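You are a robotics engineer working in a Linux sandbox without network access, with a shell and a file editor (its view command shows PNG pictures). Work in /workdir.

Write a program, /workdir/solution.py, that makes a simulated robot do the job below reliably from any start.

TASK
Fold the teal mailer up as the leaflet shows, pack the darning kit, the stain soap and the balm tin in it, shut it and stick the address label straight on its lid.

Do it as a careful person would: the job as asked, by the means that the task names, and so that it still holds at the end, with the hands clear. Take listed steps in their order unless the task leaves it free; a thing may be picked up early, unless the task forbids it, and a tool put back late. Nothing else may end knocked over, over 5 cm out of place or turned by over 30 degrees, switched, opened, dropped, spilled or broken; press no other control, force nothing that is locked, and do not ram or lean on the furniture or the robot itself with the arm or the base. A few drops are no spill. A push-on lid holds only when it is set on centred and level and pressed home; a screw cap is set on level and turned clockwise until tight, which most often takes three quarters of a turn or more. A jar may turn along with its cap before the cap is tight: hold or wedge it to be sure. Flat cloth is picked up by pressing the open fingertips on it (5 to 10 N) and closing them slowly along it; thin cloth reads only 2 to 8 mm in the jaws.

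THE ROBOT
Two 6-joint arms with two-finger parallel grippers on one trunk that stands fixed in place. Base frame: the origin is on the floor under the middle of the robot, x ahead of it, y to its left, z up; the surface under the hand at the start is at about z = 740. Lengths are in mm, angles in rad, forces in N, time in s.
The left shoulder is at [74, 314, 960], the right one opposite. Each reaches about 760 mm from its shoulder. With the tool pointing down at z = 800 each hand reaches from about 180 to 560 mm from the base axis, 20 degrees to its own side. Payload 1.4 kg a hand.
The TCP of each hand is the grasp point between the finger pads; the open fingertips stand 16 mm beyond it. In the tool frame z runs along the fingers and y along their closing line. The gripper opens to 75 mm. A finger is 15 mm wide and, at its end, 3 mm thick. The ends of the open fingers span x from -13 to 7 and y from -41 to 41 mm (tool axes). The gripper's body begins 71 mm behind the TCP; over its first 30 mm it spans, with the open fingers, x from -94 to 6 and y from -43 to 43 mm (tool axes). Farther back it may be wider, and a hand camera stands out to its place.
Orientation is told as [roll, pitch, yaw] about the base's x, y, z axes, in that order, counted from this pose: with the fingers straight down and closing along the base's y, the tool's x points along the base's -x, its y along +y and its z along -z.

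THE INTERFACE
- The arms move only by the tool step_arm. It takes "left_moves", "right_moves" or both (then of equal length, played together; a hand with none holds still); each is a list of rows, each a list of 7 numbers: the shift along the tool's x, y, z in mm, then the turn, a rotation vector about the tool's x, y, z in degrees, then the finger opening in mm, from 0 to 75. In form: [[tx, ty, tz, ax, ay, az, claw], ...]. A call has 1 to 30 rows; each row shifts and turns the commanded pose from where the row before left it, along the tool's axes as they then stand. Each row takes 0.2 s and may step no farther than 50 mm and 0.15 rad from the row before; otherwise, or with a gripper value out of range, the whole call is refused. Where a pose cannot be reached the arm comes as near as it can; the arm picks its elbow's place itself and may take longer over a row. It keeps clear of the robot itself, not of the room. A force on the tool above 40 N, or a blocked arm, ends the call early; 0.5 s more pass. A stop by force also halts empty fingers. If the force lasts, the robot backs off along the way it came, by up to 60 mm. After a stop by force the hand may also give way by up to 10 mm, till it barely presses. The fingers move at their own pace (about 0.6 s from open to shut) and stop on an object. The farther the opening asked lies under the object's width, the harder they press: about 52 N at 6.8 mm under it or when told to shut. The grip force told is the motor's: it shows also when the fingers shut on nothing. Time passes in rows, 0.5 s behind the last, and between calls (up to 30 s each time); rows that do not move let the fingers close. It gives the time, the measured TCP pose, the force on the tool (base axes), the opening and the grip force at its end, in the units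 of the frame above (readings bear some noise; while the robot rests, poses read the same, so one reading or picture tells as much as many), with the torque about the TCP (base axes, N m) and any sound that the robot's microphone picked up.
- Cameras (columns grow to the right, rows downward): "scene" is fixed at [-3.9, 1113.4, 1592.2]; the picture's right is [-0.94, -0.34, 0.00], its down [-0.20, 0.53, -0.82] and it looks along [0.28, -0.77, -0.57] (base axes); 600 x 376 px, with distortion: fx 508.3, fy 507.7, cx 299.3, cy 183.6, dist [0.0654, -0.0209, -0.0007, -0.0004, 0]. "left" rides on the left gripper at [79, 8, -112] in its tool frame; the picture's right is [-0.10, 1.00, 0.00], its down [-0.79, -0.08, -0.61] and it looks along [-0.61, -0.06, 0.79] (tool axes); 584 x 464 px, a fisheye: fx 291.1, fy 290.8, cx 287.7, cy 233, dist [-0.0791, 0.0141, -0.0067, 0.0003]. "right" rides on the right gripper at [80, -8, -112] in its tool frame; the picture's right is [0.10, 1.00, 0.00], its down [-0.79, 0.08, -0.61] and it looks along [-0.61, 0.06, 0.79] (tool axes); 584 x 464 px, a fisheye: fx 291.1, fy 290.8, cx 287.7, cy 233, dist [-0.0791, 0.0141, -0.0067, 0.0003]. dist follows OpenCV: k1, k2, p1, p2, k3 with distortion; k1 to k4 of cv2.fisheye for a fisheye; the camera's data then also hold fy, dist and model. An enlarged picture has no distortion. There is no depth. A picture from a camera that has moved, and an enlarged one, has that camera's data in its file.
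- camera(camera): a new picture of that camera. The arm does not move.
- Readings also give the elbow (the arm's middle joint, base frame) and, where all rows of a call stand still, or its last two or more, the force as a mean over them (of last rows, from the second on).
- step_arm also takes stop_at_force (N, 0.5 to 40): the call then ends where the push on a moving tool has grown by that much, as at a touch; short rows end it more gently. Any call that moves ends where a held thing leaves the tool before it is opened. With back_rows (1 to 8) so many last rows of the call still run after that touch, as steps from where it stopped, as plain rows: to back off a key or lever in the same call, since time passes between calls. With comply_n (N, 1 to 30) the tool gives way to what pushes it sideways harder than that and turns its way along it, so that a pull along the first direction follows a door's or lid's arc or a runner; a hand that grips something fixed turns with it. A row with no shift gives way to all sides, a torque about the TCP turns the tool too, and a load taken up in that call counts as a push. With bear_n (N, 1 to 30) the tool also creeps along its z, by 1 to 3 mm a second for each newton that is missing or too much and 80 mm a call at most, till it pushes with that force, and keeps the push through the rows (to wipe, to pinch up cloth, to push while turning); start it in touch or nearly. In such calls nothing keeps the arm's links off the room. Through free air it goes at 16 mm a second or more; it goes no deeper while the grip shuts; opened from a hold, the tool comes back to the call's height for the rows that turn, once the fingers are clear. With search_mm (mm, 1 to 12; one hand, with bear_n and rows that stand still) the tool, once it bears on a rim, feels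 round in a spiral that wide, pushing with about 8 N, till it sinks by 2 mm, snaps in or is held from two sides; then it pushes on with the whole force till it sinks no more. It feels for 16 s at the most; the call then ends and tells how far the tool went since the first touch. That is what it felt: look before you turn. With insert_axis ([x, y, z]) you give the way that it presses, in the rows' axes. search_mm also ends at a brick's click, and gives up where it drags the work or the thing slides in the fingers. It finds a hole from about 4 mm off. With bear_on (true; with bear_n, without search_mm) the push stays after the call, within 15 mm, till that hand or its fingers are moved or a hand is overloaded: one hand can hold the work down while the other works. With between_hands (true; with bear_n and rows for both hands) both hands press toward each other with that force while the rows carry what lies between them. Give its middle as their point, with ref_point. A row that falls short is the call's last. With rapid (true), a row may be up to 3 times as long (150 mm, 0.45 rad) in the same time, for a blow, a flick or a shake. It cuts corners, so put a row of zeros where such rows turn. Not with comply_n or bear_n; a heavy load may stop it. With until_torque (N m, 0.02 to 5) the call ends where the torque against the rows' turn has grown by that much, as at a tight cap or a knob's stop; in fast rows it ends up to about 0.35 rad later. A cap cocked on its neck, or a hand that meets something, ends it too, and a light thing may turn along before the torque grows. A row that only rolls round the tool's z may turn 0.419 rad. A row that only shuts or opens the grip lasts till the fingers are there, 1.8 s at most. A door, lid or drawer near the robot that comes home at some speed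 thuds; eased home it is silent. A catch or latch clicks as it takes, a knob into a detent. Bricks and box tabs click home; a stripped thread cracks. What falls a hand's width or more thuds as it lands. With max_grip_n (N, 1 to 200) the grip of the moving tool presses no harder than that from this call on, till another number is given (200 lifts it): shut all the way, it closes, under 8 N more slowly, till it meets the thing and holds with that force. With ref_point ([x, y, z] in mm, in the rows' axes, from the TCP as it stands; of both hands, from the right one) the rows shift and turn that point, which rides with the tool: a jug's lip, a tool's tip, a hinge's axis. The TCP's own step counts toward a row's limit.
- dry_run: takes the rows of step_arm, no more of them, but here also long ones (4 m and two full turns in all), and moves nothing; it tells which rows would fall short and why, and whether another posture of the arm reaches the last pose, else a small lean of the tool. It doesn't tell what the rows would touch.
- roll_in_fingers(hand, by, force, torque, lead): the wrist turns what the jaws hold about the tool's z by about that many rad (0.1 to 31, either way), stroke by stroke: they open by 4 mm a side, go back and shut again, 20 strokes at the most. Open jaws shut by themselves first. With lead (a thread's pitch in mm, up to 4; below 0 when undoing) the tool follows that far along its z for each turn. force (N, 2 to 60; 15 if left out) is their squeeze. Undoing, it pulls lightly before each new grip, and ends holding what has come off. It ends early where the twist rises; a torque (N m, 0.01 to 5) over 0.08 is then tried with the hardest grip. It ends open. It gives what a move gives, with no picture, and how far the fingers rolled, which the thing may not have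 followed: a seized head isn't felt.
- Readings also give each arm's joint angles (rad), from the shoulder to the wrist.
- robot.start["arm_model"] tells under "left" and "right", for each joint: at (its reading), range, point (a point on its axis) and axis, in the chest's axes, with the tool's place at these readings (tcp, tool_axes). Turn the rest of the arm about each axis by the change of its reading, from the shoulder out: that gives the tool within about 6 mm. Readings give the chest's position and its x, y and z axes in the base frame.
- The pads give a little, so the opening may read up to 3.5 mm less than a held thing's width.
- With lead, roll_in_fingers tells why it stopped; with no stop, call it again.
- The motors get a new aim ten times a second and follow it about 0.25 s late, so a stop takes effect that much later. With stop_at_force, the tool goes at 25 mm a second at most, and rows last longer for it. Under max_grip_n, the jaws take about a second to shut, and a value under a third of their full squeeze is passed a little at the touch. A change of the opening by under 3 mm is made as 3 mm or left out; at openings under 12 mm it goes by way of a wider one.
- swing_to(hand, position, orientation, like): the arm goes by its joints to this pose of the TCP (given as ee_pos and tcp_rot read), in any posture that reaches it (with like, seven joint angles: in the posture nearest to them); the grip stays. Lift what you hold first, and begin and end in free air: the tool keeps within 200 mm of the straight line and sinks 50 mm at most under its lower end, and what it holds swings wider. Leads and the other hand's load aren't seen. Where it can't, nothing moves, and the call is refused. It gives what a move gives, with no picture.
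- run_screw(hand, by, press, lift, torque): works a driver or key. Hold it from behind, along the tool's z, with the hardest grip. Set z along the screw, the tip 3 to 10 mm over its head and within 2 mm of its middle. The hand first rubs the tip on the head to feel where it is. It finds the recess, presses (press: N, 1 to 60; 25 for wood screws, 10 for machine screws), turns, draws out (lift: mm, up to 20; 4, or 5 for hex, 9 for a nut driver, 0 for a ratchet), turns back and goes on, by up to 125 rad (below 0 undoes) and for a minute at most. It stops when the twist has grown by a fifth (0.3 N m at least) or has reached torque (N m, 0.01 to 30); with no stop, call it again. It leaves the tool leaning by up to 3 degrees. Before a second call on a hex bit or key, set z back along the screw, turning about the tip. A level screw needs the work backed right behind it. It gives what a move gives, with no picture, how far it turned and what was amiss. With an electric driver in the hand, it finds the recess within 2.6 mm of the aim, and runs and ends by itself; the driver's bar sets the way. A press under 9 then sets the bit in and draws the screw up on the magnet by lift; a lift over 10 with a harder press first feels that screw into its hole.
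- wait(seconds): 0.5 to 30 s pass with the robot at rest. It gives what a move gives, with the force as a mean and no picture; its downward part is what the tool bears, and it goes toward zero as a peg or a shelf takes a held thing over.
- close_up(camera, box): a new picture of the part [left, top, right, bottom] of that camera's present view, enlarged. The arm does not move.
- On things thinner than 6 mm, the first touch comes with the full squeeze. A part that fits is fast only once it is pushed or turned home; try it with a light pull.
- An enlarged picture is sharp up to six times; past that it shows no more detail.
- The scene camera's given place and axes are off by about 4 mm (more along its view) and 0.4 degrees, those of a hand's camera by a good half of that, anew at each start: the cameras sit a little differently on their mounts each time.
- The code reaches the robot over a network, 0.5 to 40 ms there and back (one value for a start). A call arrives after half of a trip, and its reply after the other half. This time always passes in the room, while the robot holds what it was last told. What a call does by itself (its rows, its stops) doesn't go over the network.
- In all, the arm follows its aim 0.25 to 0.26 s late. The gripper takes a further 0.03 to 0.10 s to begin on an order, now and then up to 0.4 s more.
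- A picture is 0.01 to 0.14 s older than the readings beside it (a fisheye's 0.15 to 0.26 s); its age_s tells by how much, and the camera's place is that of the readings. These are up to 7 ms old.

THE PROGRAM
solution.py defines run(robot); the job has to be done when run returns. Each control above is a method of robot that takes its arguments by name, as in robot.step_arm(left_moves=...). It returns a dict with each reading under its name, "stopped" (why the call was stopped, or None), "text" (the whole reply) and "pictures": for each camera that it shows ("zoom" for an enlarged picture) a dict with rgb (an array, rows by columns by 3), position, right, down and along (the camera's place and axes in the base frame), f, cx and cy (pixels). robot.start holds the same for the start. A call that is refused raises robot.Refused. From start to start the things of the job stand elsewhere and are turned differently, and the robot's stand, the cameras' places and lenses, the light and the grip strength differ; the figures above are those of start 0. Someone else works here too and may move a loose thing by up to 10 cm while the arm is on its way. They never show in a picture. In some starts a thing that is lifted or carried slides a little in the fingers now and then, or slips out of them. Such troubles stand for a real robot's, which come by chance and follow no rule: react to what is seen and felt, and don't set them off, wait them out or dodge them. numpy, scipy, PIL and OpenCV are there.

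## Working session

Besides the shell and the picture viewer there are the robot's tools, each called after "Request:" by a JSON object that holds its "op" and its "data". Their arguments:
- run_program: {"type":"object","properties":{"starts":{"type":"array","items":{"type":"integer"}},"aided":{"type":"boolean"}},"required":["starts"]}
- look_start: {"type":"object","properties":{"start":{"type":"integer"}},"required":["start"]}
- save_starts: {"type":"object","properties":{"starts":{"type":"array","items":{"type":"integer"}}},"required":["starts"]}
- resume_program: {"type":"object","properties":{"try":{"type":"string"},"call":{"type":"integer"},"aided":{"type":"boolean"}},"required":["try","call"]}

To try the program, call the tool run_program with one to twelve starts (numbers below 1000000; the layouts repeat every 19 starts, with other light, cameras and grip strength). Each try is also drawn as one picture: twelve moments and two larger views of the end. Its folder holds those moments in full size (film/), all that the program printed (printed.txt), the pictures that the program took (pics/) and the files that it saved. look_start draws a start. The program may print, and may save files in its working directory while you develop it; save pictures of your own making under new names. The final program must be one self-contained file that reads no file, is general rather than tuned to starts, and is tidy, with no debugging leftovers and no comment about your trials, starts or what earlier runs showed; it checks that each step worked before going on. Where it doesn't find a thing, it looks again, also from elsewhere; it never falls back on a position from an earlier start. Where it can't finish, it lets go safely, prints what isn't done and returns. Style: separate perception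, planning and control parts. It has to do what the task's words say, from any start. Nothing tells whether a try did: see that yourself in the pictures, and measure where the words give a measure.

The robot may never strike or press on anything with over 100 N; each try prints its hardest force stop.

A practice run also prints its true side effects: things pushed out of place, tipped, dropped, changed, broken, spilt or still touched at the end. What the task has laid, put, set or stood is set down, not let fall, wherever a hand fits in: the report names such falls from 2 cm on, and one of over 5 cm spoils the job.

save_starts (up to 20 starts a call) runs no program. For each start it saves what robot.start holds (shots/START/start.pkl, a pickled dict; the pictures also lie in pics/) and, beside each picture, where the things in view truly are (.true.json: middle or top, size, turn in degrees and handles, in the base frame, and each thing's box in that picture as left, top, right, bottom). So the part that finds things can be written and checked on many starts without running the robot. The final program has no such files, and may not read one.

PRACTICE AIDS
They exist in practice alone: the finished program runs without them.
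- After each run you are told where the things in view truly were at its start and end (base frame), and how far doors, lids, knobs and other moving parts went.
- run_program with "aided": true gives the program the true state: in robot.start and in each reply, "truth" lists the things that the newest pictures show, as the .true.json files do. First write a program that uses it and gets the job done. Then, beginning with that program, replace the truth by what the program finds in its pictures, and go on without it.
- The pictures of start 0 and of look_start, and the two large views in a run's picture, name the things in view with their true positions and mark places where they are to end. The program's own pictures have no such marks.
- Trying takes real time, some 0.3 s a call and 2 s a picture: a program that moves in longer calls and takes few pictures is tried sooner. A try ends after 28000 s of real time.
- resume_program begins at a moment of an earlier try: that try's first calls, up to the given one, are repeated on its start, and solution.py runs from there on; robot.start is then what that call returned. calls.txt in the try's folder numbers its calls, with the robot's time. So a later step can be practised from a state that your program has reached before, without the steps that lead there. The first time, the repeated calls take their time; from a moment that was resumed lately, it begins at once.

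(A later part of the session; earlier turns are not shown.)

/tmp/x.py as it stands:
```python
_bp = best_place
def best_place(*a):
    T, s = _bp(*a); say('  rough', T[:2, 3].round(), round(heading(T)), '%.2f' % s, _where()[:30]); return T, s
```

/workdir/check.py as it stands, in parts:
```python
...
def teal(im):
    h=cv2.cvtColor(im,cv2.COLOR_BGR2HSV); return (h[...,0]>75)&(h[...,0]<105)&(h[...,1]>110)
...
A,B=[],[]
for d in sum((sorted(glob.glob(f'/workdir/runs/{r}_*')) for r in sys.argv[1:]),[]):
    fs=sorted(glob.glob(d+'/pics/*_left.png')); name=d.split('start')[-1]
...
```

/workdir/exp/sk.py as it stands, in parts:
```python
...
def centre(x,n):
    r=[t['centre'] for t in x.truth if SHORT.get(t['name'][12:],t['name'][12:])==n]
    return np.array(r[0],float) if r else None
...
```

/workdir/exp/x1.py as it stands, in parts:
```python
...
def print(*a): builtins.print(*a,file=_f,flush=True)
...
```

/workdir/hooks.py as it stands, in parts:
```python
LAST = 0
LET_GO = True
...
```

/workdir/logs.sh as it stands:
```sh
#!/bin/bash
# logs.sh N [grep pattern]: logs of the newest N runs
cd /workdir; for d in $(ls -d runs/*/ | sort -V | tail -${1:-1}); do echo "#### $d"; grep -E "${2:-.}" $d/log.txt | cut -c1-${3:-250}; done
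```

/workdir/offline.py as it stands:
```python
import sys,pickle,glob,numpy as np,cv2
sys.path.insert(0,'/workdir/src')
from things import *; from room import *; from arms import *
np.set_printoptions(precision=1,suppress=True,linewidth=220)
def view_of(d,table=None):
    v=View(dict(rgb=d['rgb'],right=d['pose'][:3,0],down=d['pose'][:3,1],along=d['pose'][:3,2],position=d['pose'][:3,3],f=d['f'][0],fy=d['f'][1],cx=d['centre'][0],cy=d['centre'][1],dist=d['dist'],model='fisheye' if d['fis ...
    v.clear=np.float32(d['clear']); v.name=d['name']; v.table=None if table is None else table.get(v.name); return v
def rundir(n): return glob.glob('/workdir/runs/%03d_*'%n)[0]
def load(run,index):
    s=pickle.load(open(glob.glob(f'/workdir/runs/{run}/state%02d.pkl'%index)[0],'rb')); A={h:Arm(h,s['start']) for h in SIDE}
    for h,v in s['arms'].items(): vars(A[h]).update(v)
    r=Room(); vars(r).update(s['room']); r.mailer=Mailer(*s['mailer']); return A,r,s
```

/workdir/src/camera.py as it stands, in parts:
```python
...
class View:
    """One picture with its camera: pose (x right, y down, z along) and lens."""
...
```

```bash
cd /workdir && ./logs.sh 6 "rough|far|END|Troub" 130 | sed -E 's/ [0-9]+<.*//' | awk '/^####/{printf "\n%s\n",$0;next} /rough/{printf "%s;",$0;next} {print "\n"$0}' | sed 's/  rough//g; s/  */ /g' | grep .
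```

```text
#### runs/145_start101/
 [476. 8.] -20 0.66 best_place:3<rough_blank:635<f; [ 432. -420.] 30 0.13 best_place:3<rough_label:658<r; [ 456. -428.] -24 0.63 best_place:3<rough_label:658<r; [580. 352.] 30 0.55 best_place:3<rough_item:650<ro; [576. 348.] 30 0.87 best_place:3<rough_item:650<ro; [460. 404.] 0 0.71 best_place:3<rough_item:650<ro; [460. 408.] 0 0.72 best_place:3<rough_item:650<ro; [340. 288.] 165 0.64 best_place:3<rough_item:650<ro; [340. 288.] 165 0.84 best_place:3<rough_item:650<ro;
far 75 label [ 0. 4.7 -0.5] 1 | [3.2 1. 0. ] 0 | [-0.6 1.5 0. ] -40 | [2. 2.9 0. ] 0
== END call 53 t=85 cpu 9 TRUE 399,34,-19 t0 
#### runs/145_start109/
 [444. -80.] 24 0.72 best_place:3<rough_blank:635<f; [ 352. -484.] -18 0.15 best_place:3<rough_label:658<r; [ 356. -488.] -24 0.64 best_place:3<rough_label:658<r; [300. 256.] 75 0.79 best_place:3<rough_item:650<ro; [300. 260.] 90 0.89 best_place:3<rough_item:650<ro; [476. 228.] 0 0.67 best_place:3<rough_item:650<ro; [476. 232.] 0 0.82 best_place:3<rough_item:650<ro; [408. 376.] 60 0.70 best_place:3<rough_item:650<ro; [408. 380.] 60 0.87 best_place:3<rough_item:650<ro;
far 89 label [ 2.5 1.9 -0.5] 0 | [ 1.7 -1.9 0. ] 1 | [-0.1 0.2 0. ] -23 | [-0.8 -4.4 0. ] -0
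== END call 53 t=90 cpu 9 TRUE 363,-119,28 t0 
#### runs/145_start115/
 [472. 112.] 8 0.70 best_place:3<rough_blank:635<f; [ 540. -336.] -36 0.12 best_place:3<rough_label:658<r; [ 540. -340.] -42 0.65 best_place:3<rough_label:658<r; [444. 364.] 120 0.67 best_place:3<rough_item:650<ro; [444. 364.] 120 0.90 best_place:3<rough_item:650<ro; [668. 312.] 0 0.71 best_place:3<rough_item:650<ro; [672. 312.] 0 0.73 best_place:3<rough_item:650<ro; [528. 468.] 135 0.67 best_place:3<rough_item:650<ro; [524. 472.] 135 0.86 best_place:3<rough_item:650<ro;
far 133 label [-0.6 -1.6 -0.5] 1 | [ 0.8 -0. 0. ] 1 | [0.3 2.8 0. ] -40 | [1.8 0.2 0. ] -1
== END call 53 t=96 cpu 9 TRUE 371,97,9 t0 
#### runs/145_start122/
 [440. 12.] -16 0.66 best_place:3<rough_blank:635<f; [ 436. -368.] 24 0.25 best_place:3<rough_label:658<r; [ 436. -372.] 24 0.68 best_place:3<rough_label:658<r; [372. 312.] 120 0.51 best_place:3<rough_item:650<ro; [372. 312.] 120 0.86 best_place:3<rough_item:650<ro; [656. 304.] 0 0.50 best_place:3<rough_item:650<ro; [664. 304.] 0 0.83 best_place:3<rough_item:650<ro; [552. 300.] 45 0.71 best_place:3<rough_item:650<ro; [556. 304.] 30 0.86 best_place:3<rough_item:650<ro;
far 116 label [ 0.2 1.6 -0.5] -1 | [2.8 1.4 0. ] -0 | [ 5.1 -1.6 0. ] -14 | [-2.9 -0.9 0. ] 0
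== END call 53 t=90 cpu 9 TRUE 379,5,-18 t0 
#### runs/145_start125/
 [516. -40.] 16 0.79 best_place:3<rough_blank:635<f; [ 348. -372.] -12 0.31 best_place:3<rough_label:658<r; [ 348. -376.] -18 0.69 best_place:3<rough_label:658<r; [640. 236.] 120 0.61 best_place:3<rough_item:650<ro; [640. 236.] 120 0.89 best_place:3<rough_item:650<ro; [548. 344.] 0 0.53 best_place:3<rough_item:650<ro; [552. 348.] 0 0.74 best_place:3<rough_item:650<ro; [400. 320.] 75 0.74 best_place:3<rough_item:650<ro; [404. 332.] 75 0.85 best_place:3<rough_item:650<ro;
far 38 label [-0.8 0.3 -0.5] 0 | [ 3.3 -0.3 0. ] -0 | [-4.5 1.3 0. ] -46 | [ 1. -0.8 0. ] 0
== END call 53 t=90 cpu 9 TRUE 427,-68,14 t0 
#### runs/145_start128/
 [444. -80.] 28 0.81 best_place:3<rough_blank:635<f; [ 356. -480.] -18 0.19 best_place:3<rough_label:658<r; [ 356. -484.] -24 0.60 best_place:3<rough_label:658<r; [304. 264.] 75 0.80 best_place:3<rough_item:650<ro; [300. 268.] 90 0.88 best_place:3<rough_item:650<ro; [480. 236.] 0 0.61 best_place:3<rough_item:650<ro; [480. 236.] 0 0.75 best_place:3<rough_item:650<ro; [408. 380.] 60 0.70 best_place:3<rough_item:650<ro; [408. 384.] 45 0.87 best_place:3<rough_item:650<ro;
far 83 label [ 1.7 1.5 -0.5] 0 | [ 1.1 -1.5 0. ] 2 | [ 0.4 -0.5 0. ] -22 | [-0.2 -3. 0. ] -0
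== END call 53 t=83 cpu 9 TRUE 365,-113,27 t0 
```

Request:
{"op": "save_starts", "data": {"starts": [5000,5001,5002,5003,5004,5005,5006,5007,5008,5009,5010,5011,5012,5013,5014,5015,5016,5017,5018,5019]}}

```text
shots/5000: start.pkl, pics/000_scene.true.json, pics/000_right.true.json, pics/000_left.true.json
shots/5001: start.pkl, pics/000_scene.true.json, pics/000_right.true.json, pics/000_left.true.json
shots/5002: start.pkl, pics/000_scene.true.json, pics/000_right.true.json, pics/000_left.true.json
shots/5003: start.pkl, pics/000_scene.true.json, pics/000_right.true.json, pics/000_left.true.json
shots/5004: start.pkl, pics/000_scene.true.json, pics/000_right.true.json, pics/000_left.true.json
shots/5005: start.pkl, pics/000_scene.true.json, pics/000_right.true.json, pics/000_left.true.json
shots/5006: start.pkl, pics/000_scene.true.json, pics/000_right.true.json, pics/000_left.true.json
shots/5007: start.pkl, pics/000_scene.true.json, pics/000_right.true.json, pics/000_left.true.json
shots/5008: start.pkl, pics/000_scene.true.json, pics/000_right.true.json, pics/000_left.true.json
shots/5009: start.pkl, pics/000_scene.true.json, pics/000_right.true.json, pics/000_left.true.json
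shots/5010: start.pkl, pics/000_scene.true.json, pics/000_right.true.json, pics/000_left.true.json
shots/5011: start.pkl, pics/000_scene.true.json, pics/000_right.true.json, pics/000_left.true.json
shots/5012: start.pkl, pics/000_scene.true.json, pics/000_right.true.json, pics/000_left.true.json
shots/5013: start.pkl, pics/000_scene.true.json, pics/000_right.true.json, pics/000_left.true.json
shots/5014: start.pkl, pics/000_scene.true.json, pics/000_right.true.json, pics/000_left.true.json
shots/5015: start.pkl, pics/000_scene.true.json, pics/000_right.true.json, pics/000_left.true.json
shots/5016: start.pkl, pics/000_scene.true.json, pics/000_right.true.json, pics/000_left.true.json
shots/5017: start.pkl, pics/000_scene.true.json, pics/000_right.true.json, pics/000_left.true.json
shots/5018: start.pkl, pics/000_scene.true.json, pics/000_right.true.json, pics/000_left.true.json
shots/5019: start.pkl, pics/000_scene.true.json, pics/000_right.true.json, pics/000_left.true.json
```

```bash
cd /workdir && sed -n 1,84p src/camera.py; cat shots/0/pics/000_left.true.json | head -c 700
```

```text
import cv2
import numpy as np
from geom import *


class View:
    """One picture with its camera: pose (x right, y down, z along) and lens."""

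    def __init__(self, data):
        self.rgb = np.ascontiguousarray(data['rgb'])
        self.height, self.width = self.rgb.shape[:2]
        axes = np.column_stack([data['right'], data['down'], data['along']])
        self.pose = pose(data['position'], Rotation.from_matrix(axes).as_matrix())
        self.f = vec(data['f'], data.get('fy', data['f']))
        self.centre = vec(data['cx'], data['cy'])
        self.fisheye = data.get('model') == 'fisheye'
        self.dist = np.array(data.get('dist', np.zeros(5)), float)
        self.red, green, blue = cv2.split(self.rgb.astype(np.float32))
        self.teal = np.minimum(1 - (self.red + 4) / ((green + blue) / 2 + 4), 2 * (green + 4) / (blue + 4) - 1.25)
        self.clear = np.ones((self.height, self.width), np.float32)

    def pixels(self, P):
        """Pixels of points given in the camera's own axes."""
        x, y, z = P[..., 0], P[..., 1], P[..., 2]
        k = self.dist
        if self.fisheye:
            r = np.hypot(x, y) + 1e-9
            t = np.minimum(np.arctan2(r, z), 1.5)
            s = t * (1 + t * t * (k[0] + t * t * (k[1] + t * t * (k[2] + t * t * k[3])))) / r
            a, b = x * s, y * s
        else:
            z = np.maximum(z, 1.0)
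            a, b = x / z, y / z
            r2 = np.minimum(a * a + b * b, 1.5)
            s = 1 + r2 * (k[0] + r2 * (k[1] + r2 * k[4]))
            a, b = (a * s + 2 * k[2] * a * b + k[3] * (r2 + 2 * a * a),
                    b * s + k[2] * (r2 + 2 * b * b) + 2 * k[3] * a * b)
        return np.stack([a, b], -1) * self.f + self.centre

    def project(self, P):
        return self.pixels(apply(inv(self.pose), P))

    def scale(self, point):
        """Pixels to the mm, at a point."""
        return self.f[0] / np.linalg.norm(point - self.pose[:3, 3])

    def rays(self, uv):
        """Unit directions of pixels, in the camera's own axes."""
        ab = (np.asarray(uv, float) - self.centre) / self.f
        k = self.dist
        if self.fisheye:
            r = np.linalg.norm(ab, axis=-1) + 1e-9
            t = r.copy()
            for _ in range(12):
                t = np.minimum(r / (1 + t * t * (k[0] + t * t * (k[1] + t * t * (k[2] + t * t * k[3])))), 1.5)
            return np.concatenate([ab * (np.sin(t) / r)[..., None], np.cos(t)[..., None]], -1)
        d = np.concatenate([ab, np.ones(ab.shape[:-1] + (1,))], -1)
        for _ in range(6):
            d[..., :2] += (np.asarray(uv, float) - self.pixels(d * 100)) / self.f
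        return d / np.linalg.norm(d, axis=-1, keepdims=True)

    def hide(self, balls):
        """Marks as not clear what balls (x, y, z, radius) cover, and the black rim round a fisheye's picture."""
        u, v = np.meshgrid(np.arange(1.5, self.width, 4), np.arange(1.5, self.height, 4))
        uv = np.stack([u, v], -1)
        centres = apply(inv(self.pose), balls[:, :3])
        distance = np.linalg.norm(centres, axis=1)
        far = distance > balls[:, 3] + 50
        edge = np.sqrt(1 - (balls[far, 3] / distance[far]) ** 2)
        clear = (self.rays(uv) @ unit(centres[far]).T < edge).all(-1)
        if self.fisheye:
            clear &= np.linalg.norm((uv - self.centre) / self.f, axis=-1) < 0.96
        self.clear = cv2.resize(clear.astype(np.float32), (self.width, self.height))

    def sees(self, uv):
        inside = (uv >= 2).all(-1) & (uv < (self.width - 3, self.height - 3)).all(-1)
        return inside & (sample(self.clear, uv) > 0.5)

    def hues(self, table):
        """Redness, blueness and brightness of each pixel, compared with the table's colour."""
        ratio = (cv2.GaussianBlur(self.rgb, (0, 0), 0.6).astype(np.float32) + 2) / np.float32(table + 2)
        return np.log(ratio[..., 0] / ratio[..., 1]), np.log(ratio[..., 2] / ratio[..., 1]), ratio.mean(-1)


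{"time_s": 0.0, "things": [{"name": "teal mailer", "centre": [302.0, 48.0, 741.0], "size": [206.0, 128.0, 3.0], "yaw": -87.0, "tilt": 0, "foot_top_z": [740.0, 743.0], "box": [30, 162, 114, 243]}, {"name": "darning kit", "centre": [521.0, 262.0, 748.0], "size": [75.0, 48.0, 17.0], "yaw": 8.0, "tilt": 0, "foot_top_z": [740.0, 757.0]}, {"name": "teal mailer inside", "top": [306.0, 48.0, 743.0], "size": [162.0, 101.0], "yaw": -87.0}, {"name": "stain soap", "centre": [571.0, 349.0, 748.0], "size": [70.0, 40.0, 17.0], "yaw": -33.0, "tilt": 0, "foot_top_z": [740.0, 757.0], "box": [216, 291, 249, 323]}, {"name": "balm tin", "centre": [439.0, 378.0, 748.0], "size": [50.0, 50.0, 17.0], "yaw": -126.0, 
```

Request:
{"op": "save_starts", "data": {"starts": [5020,5021,5022,5023,5024,5025,5026,5027,5028,5029,5030,5031,5032,5033,5034,5035,5036,5037,5038,5039]}}

```text
shots/5020: start.pkl, pics/000_scene.true.json, pics/000_right.true.json, pics/000_left.true.json
shots/5021: start.pkl, pics/000_scene.true.json, pics/000_right.true.json, pics/000_left.true.json
shots/5022: start.pkl, pics/000_scene.true.json, pics/000_right.true.json, pics/000_left.true.json
shots/5023: start.pkl, pics/000_scene.true.json, pics/000_right.true.json, pics/000_left.true.json
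shots/5024: start.pkl, pics/000_scene.true.json, pics/000_right.true.json, pics/000_left.true.json
shots/5025: start.pkl, pics/000_scene.true.json, pics/000_right.true.json, pics/000_left.true.json
shots/5026: start.pkl, pics/000_scene.true.json, pics/000_right.true.json, pics/000_left.true.json
shots/5027: start.pkl, pics/000_scene.true.json, pics/000_right.true.json, pics/000_left.true.json
shots/5028: start.pkl, pics/000_scene.true.json, pics/000_right.true.json, pics/000_left.true.json
shots/5029: start.pkl, pics/000_scene.true.json, pics/000_right.true.json, pics/000_left.true.json
shots/5030: start.pkl, pics/000_scene.true.json, pics/000_right.true.json, pics/000_left.true.json
shots/5031: start.pkl, pics/000_scene.true.json, pics/000_right.true.json, pics/000_left.true.json
shots/5032: start.pkl, pics/000_scene.true.json, pics/000_right.true.json, pics/000_left.true.json
shots/5033: start.pkl, pics/000_scene.true.json, pics/000_right.true.json, pics/000_left.true.json
shots/5034: start.pkl, pics/000_scene.true.json, pics/000_right.true.json, pics/000_left.true.json
shots/5035: start.pkl, pics/000_scene.true.json, pics/000_right.true.json, pics/000_left.true.json
shots/5036: start.pkl, pics/000_scene.true.json, pics/000_right.true.json, pics/000_left.true.json
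shots/5037: start.pkl, pics/000_scene.true.json, pics/000_right.true.json, pics/000_left.true.json
shots/5038: start.pkl, pics/000_scene.true.json, pics/000_right.true.json, pics/000_left.true.json
shots/5039: start.pkl, pics/000_scene.true.json, pics/000_right.true.json, pics/000_left.true.json
```

Request:
{"op": "save_starts", "data": {"starts": [5040,5041,5042,5043,5044,5045,5046,5047,5048,5049,5050,5051,5052,5053,5054,5055,5056,5057,5058,5059]}}

```text
shots/5040: start.pkl, pics/000_scene.true.json, pics/000_right.true.json, pics/000_left.true.json
shots/5041: start.pkl, pics/000_scene.true.json, pics/000_right.true.json, pics/000_left.true.json
shots/5042: start.pkl, pics/000_scene.true.json, pics/000_right.true.json, pics/000_left.true.json
shots/5043: start.pkl, pics/000_scene.true.json, pics/000_right.true.json, pics/000_left.true.json
shots/5044: start.pkl, pics/000_scene.true.json, pics/000_right.true.json, pics/000_left.true.json
shots/5045: start.pkl, pics/000_scene.true.json, pics/000_right.true.json, pics/000_left.true.json
shots/5046: start.pkl, pics/000_scene.true.json, pics/000_right.true.json, pics/000_left.true.json
shots/5047: start.pkl, pics/000_scene.true.json, pics/000_right.true.json, pics/000_left.true.json
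shots/5048: start.pkl, pics/000_scene.true.json, pics/000_right.true.json, pics/000_left.true.json
shots/5049: start.pkl, pics/000_scene.true.json, pics/000_right.true.json, pics/000_left.true.json
shots/5050: start.pkl, pics/000_scene.true.json, pics/000_right.true.json, pics/000_left.true.json
shots/5051: start.pkl, pics/000_scene.true.json, pics/000_right.true.json, pics/000_left.true.json
shots/5052: start.pkl, pics/000_scene.true.json, pics/000_right.true.json, pics/000_left.true.json
shots/5053: start.pkl, pics/000_scene.true.json, pics/000_right.true.json, pics/000_left.true.json
shots/5054: start.pkl, pics/000_scene.true.json, pics/000_right.true.json, pics/000_left.true.json
shots/5055: start.pkl, pics/000_scene.true.json, pics/000_right.true.json, pics/000_left.true.json
shots/5056: start.pkl, pics/000_scene.true.json, pics/000_right.true.json, pics/000_left.true.json
shots/5057: start.pkl, pics/000_scene.true.json, pics/000_right.true.json, pics/000_left.true.json
shots/5058: start.pkl, pics/000_scene.true.json, pics/000_right.true.json, pics/000_left.true.json
shots/5059: start.pkl, pics/000_scene.true.json, pics/000_right.true.json, pics/000_left.true.json
```

Request:
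{"op": "save_starts", "data": {"starts": [5060,5061,5062,5063,5064,5065,5066,5067,5068,5069,5070,5071,5072,5073,5074,5075,5076,5077,5078,5079]}}

```text
shots/5060: start.pkl, pics/000_scene.true.json, pics/000_right.true.json, pics/000_left.true.json
shots/5061: start.pkl, pics/000_scene.true.json, pics/000_right.true.json, pics/000_left.true.json
shots/5062: start.pkl, pics/000_scene.true.json, pics/000_right.true.json, pics/000_left.true.json
shots/5063: start.pkl, pics/000_scene.true.json, pics/000_right.true.json, pics/000_left.true.json
shots/5064: start.pkl, pics/000_scene.true.json, pics/000_right.true.json, pics/000_left.true.json
shots/5065: start.pkl, pics/000_scene.true.json, pics/000_right.true.json, pics/000_left.true.json
shots/5066: start.pkl, pics/000_scene.true.json, pics/000_right.true.json, pics/000_left.true.json
shots/5067: start.pkl, pics/000_scene.true.json, pics/000_right.true.json, pics/000_left.true.json
shots/5068: start.pkl, pics/000_scene.true.json, pics/000_right.true.json, pics/000_left.true.json
shots/5069: start.pkl, pics/000_scene.true.json, pics/000_right.true.json, pics/000_left.true.json
shots/5070: start.pkl, pics/000_scene.true.json, pics/000_right.true.json, pics/000_left.true.json
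shots/5071: start.pkl, pics/000_scene.true.json, pics/000_right.true.json, pics/000_left.true.json
shots/5072: start.pkl, pics/000_scene.true.json, pics/000_right.true.json, pics/000_left.true.json
shots/5073: start.pkl, pics/000_scene.true.json, pics/000_right.true.json, pics/000_left.true.json
shots/5074: start.pkl, pics/000_scene.true.json, pics/000_right.true.json, pics/000_left.true.json
shots/5075: start.pkl, pics/000_scene.true.json, pics/000_right.true.json, pics/000_left.true.json
shots/5076: start.pkl, pics/000_scene.true.json, pics/000_right.true.json, pics/000_left.true.json
shots/5077: start.pkl, pics/000_scene.true.json, pics/000_right.true.json, pics/000_left.true.json
shots/5078: start.pkl, pics/000_scene.true.json, pics/000_right.true.json, pics/000_left.true.json
shots/5079: start.pkl, pics/000_scene.true.json, pics/000_right.true.json, pics/000_left.true.json
```

```bash
cd /workdir && cat > /tmp/r5.py <<'EOF'
import sys; sys.path.insert(0,'/workdir')
from offline import *
import json, os
rows=[]
ds=sorted(glob.glob('/workdir/shots/5*'))+sum((sorted(glob.glob(f'/workdir/runs/{r}_*')) for r in (130,131,138,142,143)),[])
for d in ds:
    st=d.replace('start','/').split('/')[-1]
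    for n in ('left','right','scene'):
        fs=sorted(glob.glob(f'{d}/pics/*_{n}.png'))
        if not fs: continue
        f=fs[0]; v=View(dict(json.load(open(f[:-3]+'json')),rgb=cv2.imread(f)[...,::-1].copy()))
        h,w=v.teal.shape; inside=np.hypot(*np.meshgrid(np.arange(w)-v.centre[0],np.arange(h)-v.centre[1]))<265
        m=cv2.erode(np.uint8((v.teal>.2)&inside&(v.rgb[...,1]>30)),np.ones((7,7)))>0
        if m.sum()<300: continue
        ring=(cv2.dilate(np.uint8(m),np.ones((41,41)))>0)&(cv2.dilate(np.uint8(m),np.ones((15,15)))==0)&(v.red>70)
        tab=np.median(v.rgb[ring],0); g=v.rgb[...,1].astype(np.float32); noise=np.std((g-cv2.GaussianBlur(g,(0,0),1.5))[m])
        rows.append((st,n,np.median(v.teal[m]),np.percentile(v.teal[m],2),*tab,np.log(tab[0]/tab[2]),np.median(g[m]),noise))
names='teal teal2 R G B warm green noise'.split()
for cam in (('left','right'),('scene',)):
  R=[r for r in rows if r[1] in cam]; print(cam,len(R))
  for k,nm in enumerate(names):
    S=sorted(R,key=lambda r:r[2+k]); f=lambda r:'%s%s:%.2f'%(r[0],r[1][0],r[2+k])
    print(' ',nm,*map(f,S[:4]),'.. med %.2f ..'%S[len(S)//2][2+k],*map(f,S[-4:]))
EOF
python3 /tmp/r5.py; grep -n "red *[<>]\|TEAL" src/*.py | cut -c1-170
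```

```text
('left', 'right') 226
  teal 118l:0.38 5075l:0.41 5049l:0.42 5040r:0.42 .. med 0.47 .. 110r:0.52 109l:0.53 5002r:0.53 5044l:0.53
  teal2 118l:0.33 5075l:0.35 5049l:0.36 5040r:0.37 .. med 0.42 .. 110r:0.47 116r:0.47 5002r:0.47 5044l:0.48
  R 5072l:111.00 5007l:131.00 5026r:131.00 5013l:134.00 .. med 174.00 .. 5043r:213.00 5032l:216.00 126r:217.00 104r:219.00
  G 5072l:108.00 5026r:121.00 5013l:123.00 5007l:124.00 .. med 162.00 .. 5073l:202.00 5032l:203.00 104r:207.00 126r:208.00
  B 5072l:92.00 5026r:98.00 5007l:103.00 5013l:106.00 .. med 138.00 .. 5032l:174.00 104r:178.00 126r:178.00 5073l:183.00
  warm 109l:0.08 5044l:0.08 5046l:0.09 5002r:0.10 .. med 0.23 .. 5040r:0.37 5075l:0.37 5049l:0.39 118l:0.44
  green 5072l:71.00 5013l:83.00 5007l:85.00 5059l:86.00 .. med 111.00 .. 5073l:144.00 5032l:145.00 126r:148.00 104r:149.00
  noise 5045r:0.91 5059l:0.95 5014r:0.95 5052r:1.01 .. med 1.74 .. 114l:2.74 5079l:2.77 5025r:2.78 5003l:3.12
('scene',) 113
  teal 5018s:0.41 5048s:0.42 5014s:0.42 5033s:0.43 .. med 0.47 .. 5045s:0.52 5047s:0.52 5002s:0.52 5028s:0.54
  teal2 5014s:0.21 5033s:0.22 5070s:0.23 112s:0.23 .. med 0.42 .. 5047s:0.46 5045s:0.46 122s:0.47 5002s:0.47
  R 5s:129.00 5070s:133.00 116s:139.00 5064s:145.00 .. med 176.00 .. 123s:207.00 129s:208.00 5017s:209.00 5048s:221.00
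  G 5s:122.00 5070s:123.00 115s:124.00 116s:127.00 .. med 163.00 .. 5017s:193.00 129s:193.00 5028s:196.00 5048s:199.00
  B 115s:97.00 5070s:104.00 5s:105.00 5033s:107.00 .. med 143.00 .. 5071s:170.00 5072s:172.00 5078s:175.00 5028s:177.00
  warm 5028s:0.07 5078s:0.08 122s:0.09 5076s:0.09 .. med 0.22 .. 5018s:0.34 5014s:0.41 115s:0.42 5033s:0.49
  green 5s:68.00 116s:81.00 5076s:88.00 100s:89.00 .. med 108.00 .. 5048s:130.00 5073s:132.00 5074s:132.00 5028s:138.00
  noise 5019s:1.22 5035s:1.25 116s:1.36 119s:1.43 .. med 2.12 .. 5047s:3.17 130s:3.22 108s:3.24 5028s:3.56
src/outline.py:7:TEAL = 0.27
src/outline.py:66:        fits = ((teal[:, :-2 * k] > TEAL) & (teal[:, 2 * k:] < TEAL - 0.1)
src/outline.py:82:        return hit, ~hit & ((outer > TEAL) | (inner < TEAL) & bright)
src/things.py:17:    return {'darning kit': (red > 0.13) & (blue > 0.09) & (bright > 0.4),
src/things.py:18:            'stain soap': (blue < -0.33) & (red < 0.2) & (bright > 0.4),
src/things.py:19:            'balm tin': (red > 0.13) & (blue < -0.05) & (blue > -3.2 * red) & (bright < 0.72),
src/things.py:21:            'feeder': (bright < 0.65) & (blue > 0.11) & (view.teal < TEAL),
src/things.py:77:    top = TopView(views, [np.where(v.teal > TEAL, 1, np.where(v.red > 90, -1, 0)) for v in views])
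src/things.py:190:    mask = np.uint8(inside & (view.red > (dark + light) / 2) & (view.teal < TEAL))
src/things.py:199:    top = TopView(views, [2.0 * (colour_mask(v, v.table, 'table') | (v.teal > TEAL)) - 1 for v in views])
```

```bash
cd /workdir && rm /tmp/x.py; sed -i 's/^LAST = 0/LAST = 20/' hooks.py && python3 build.py && awk 'length>120' solution.py | wc -l && cp solution.py /tmp/final_v5.py; python3 -m pyflakes solution.py 2>&1 | head -5
```

```text
2841 lines
0
python3.13: No module named pyflakes
```

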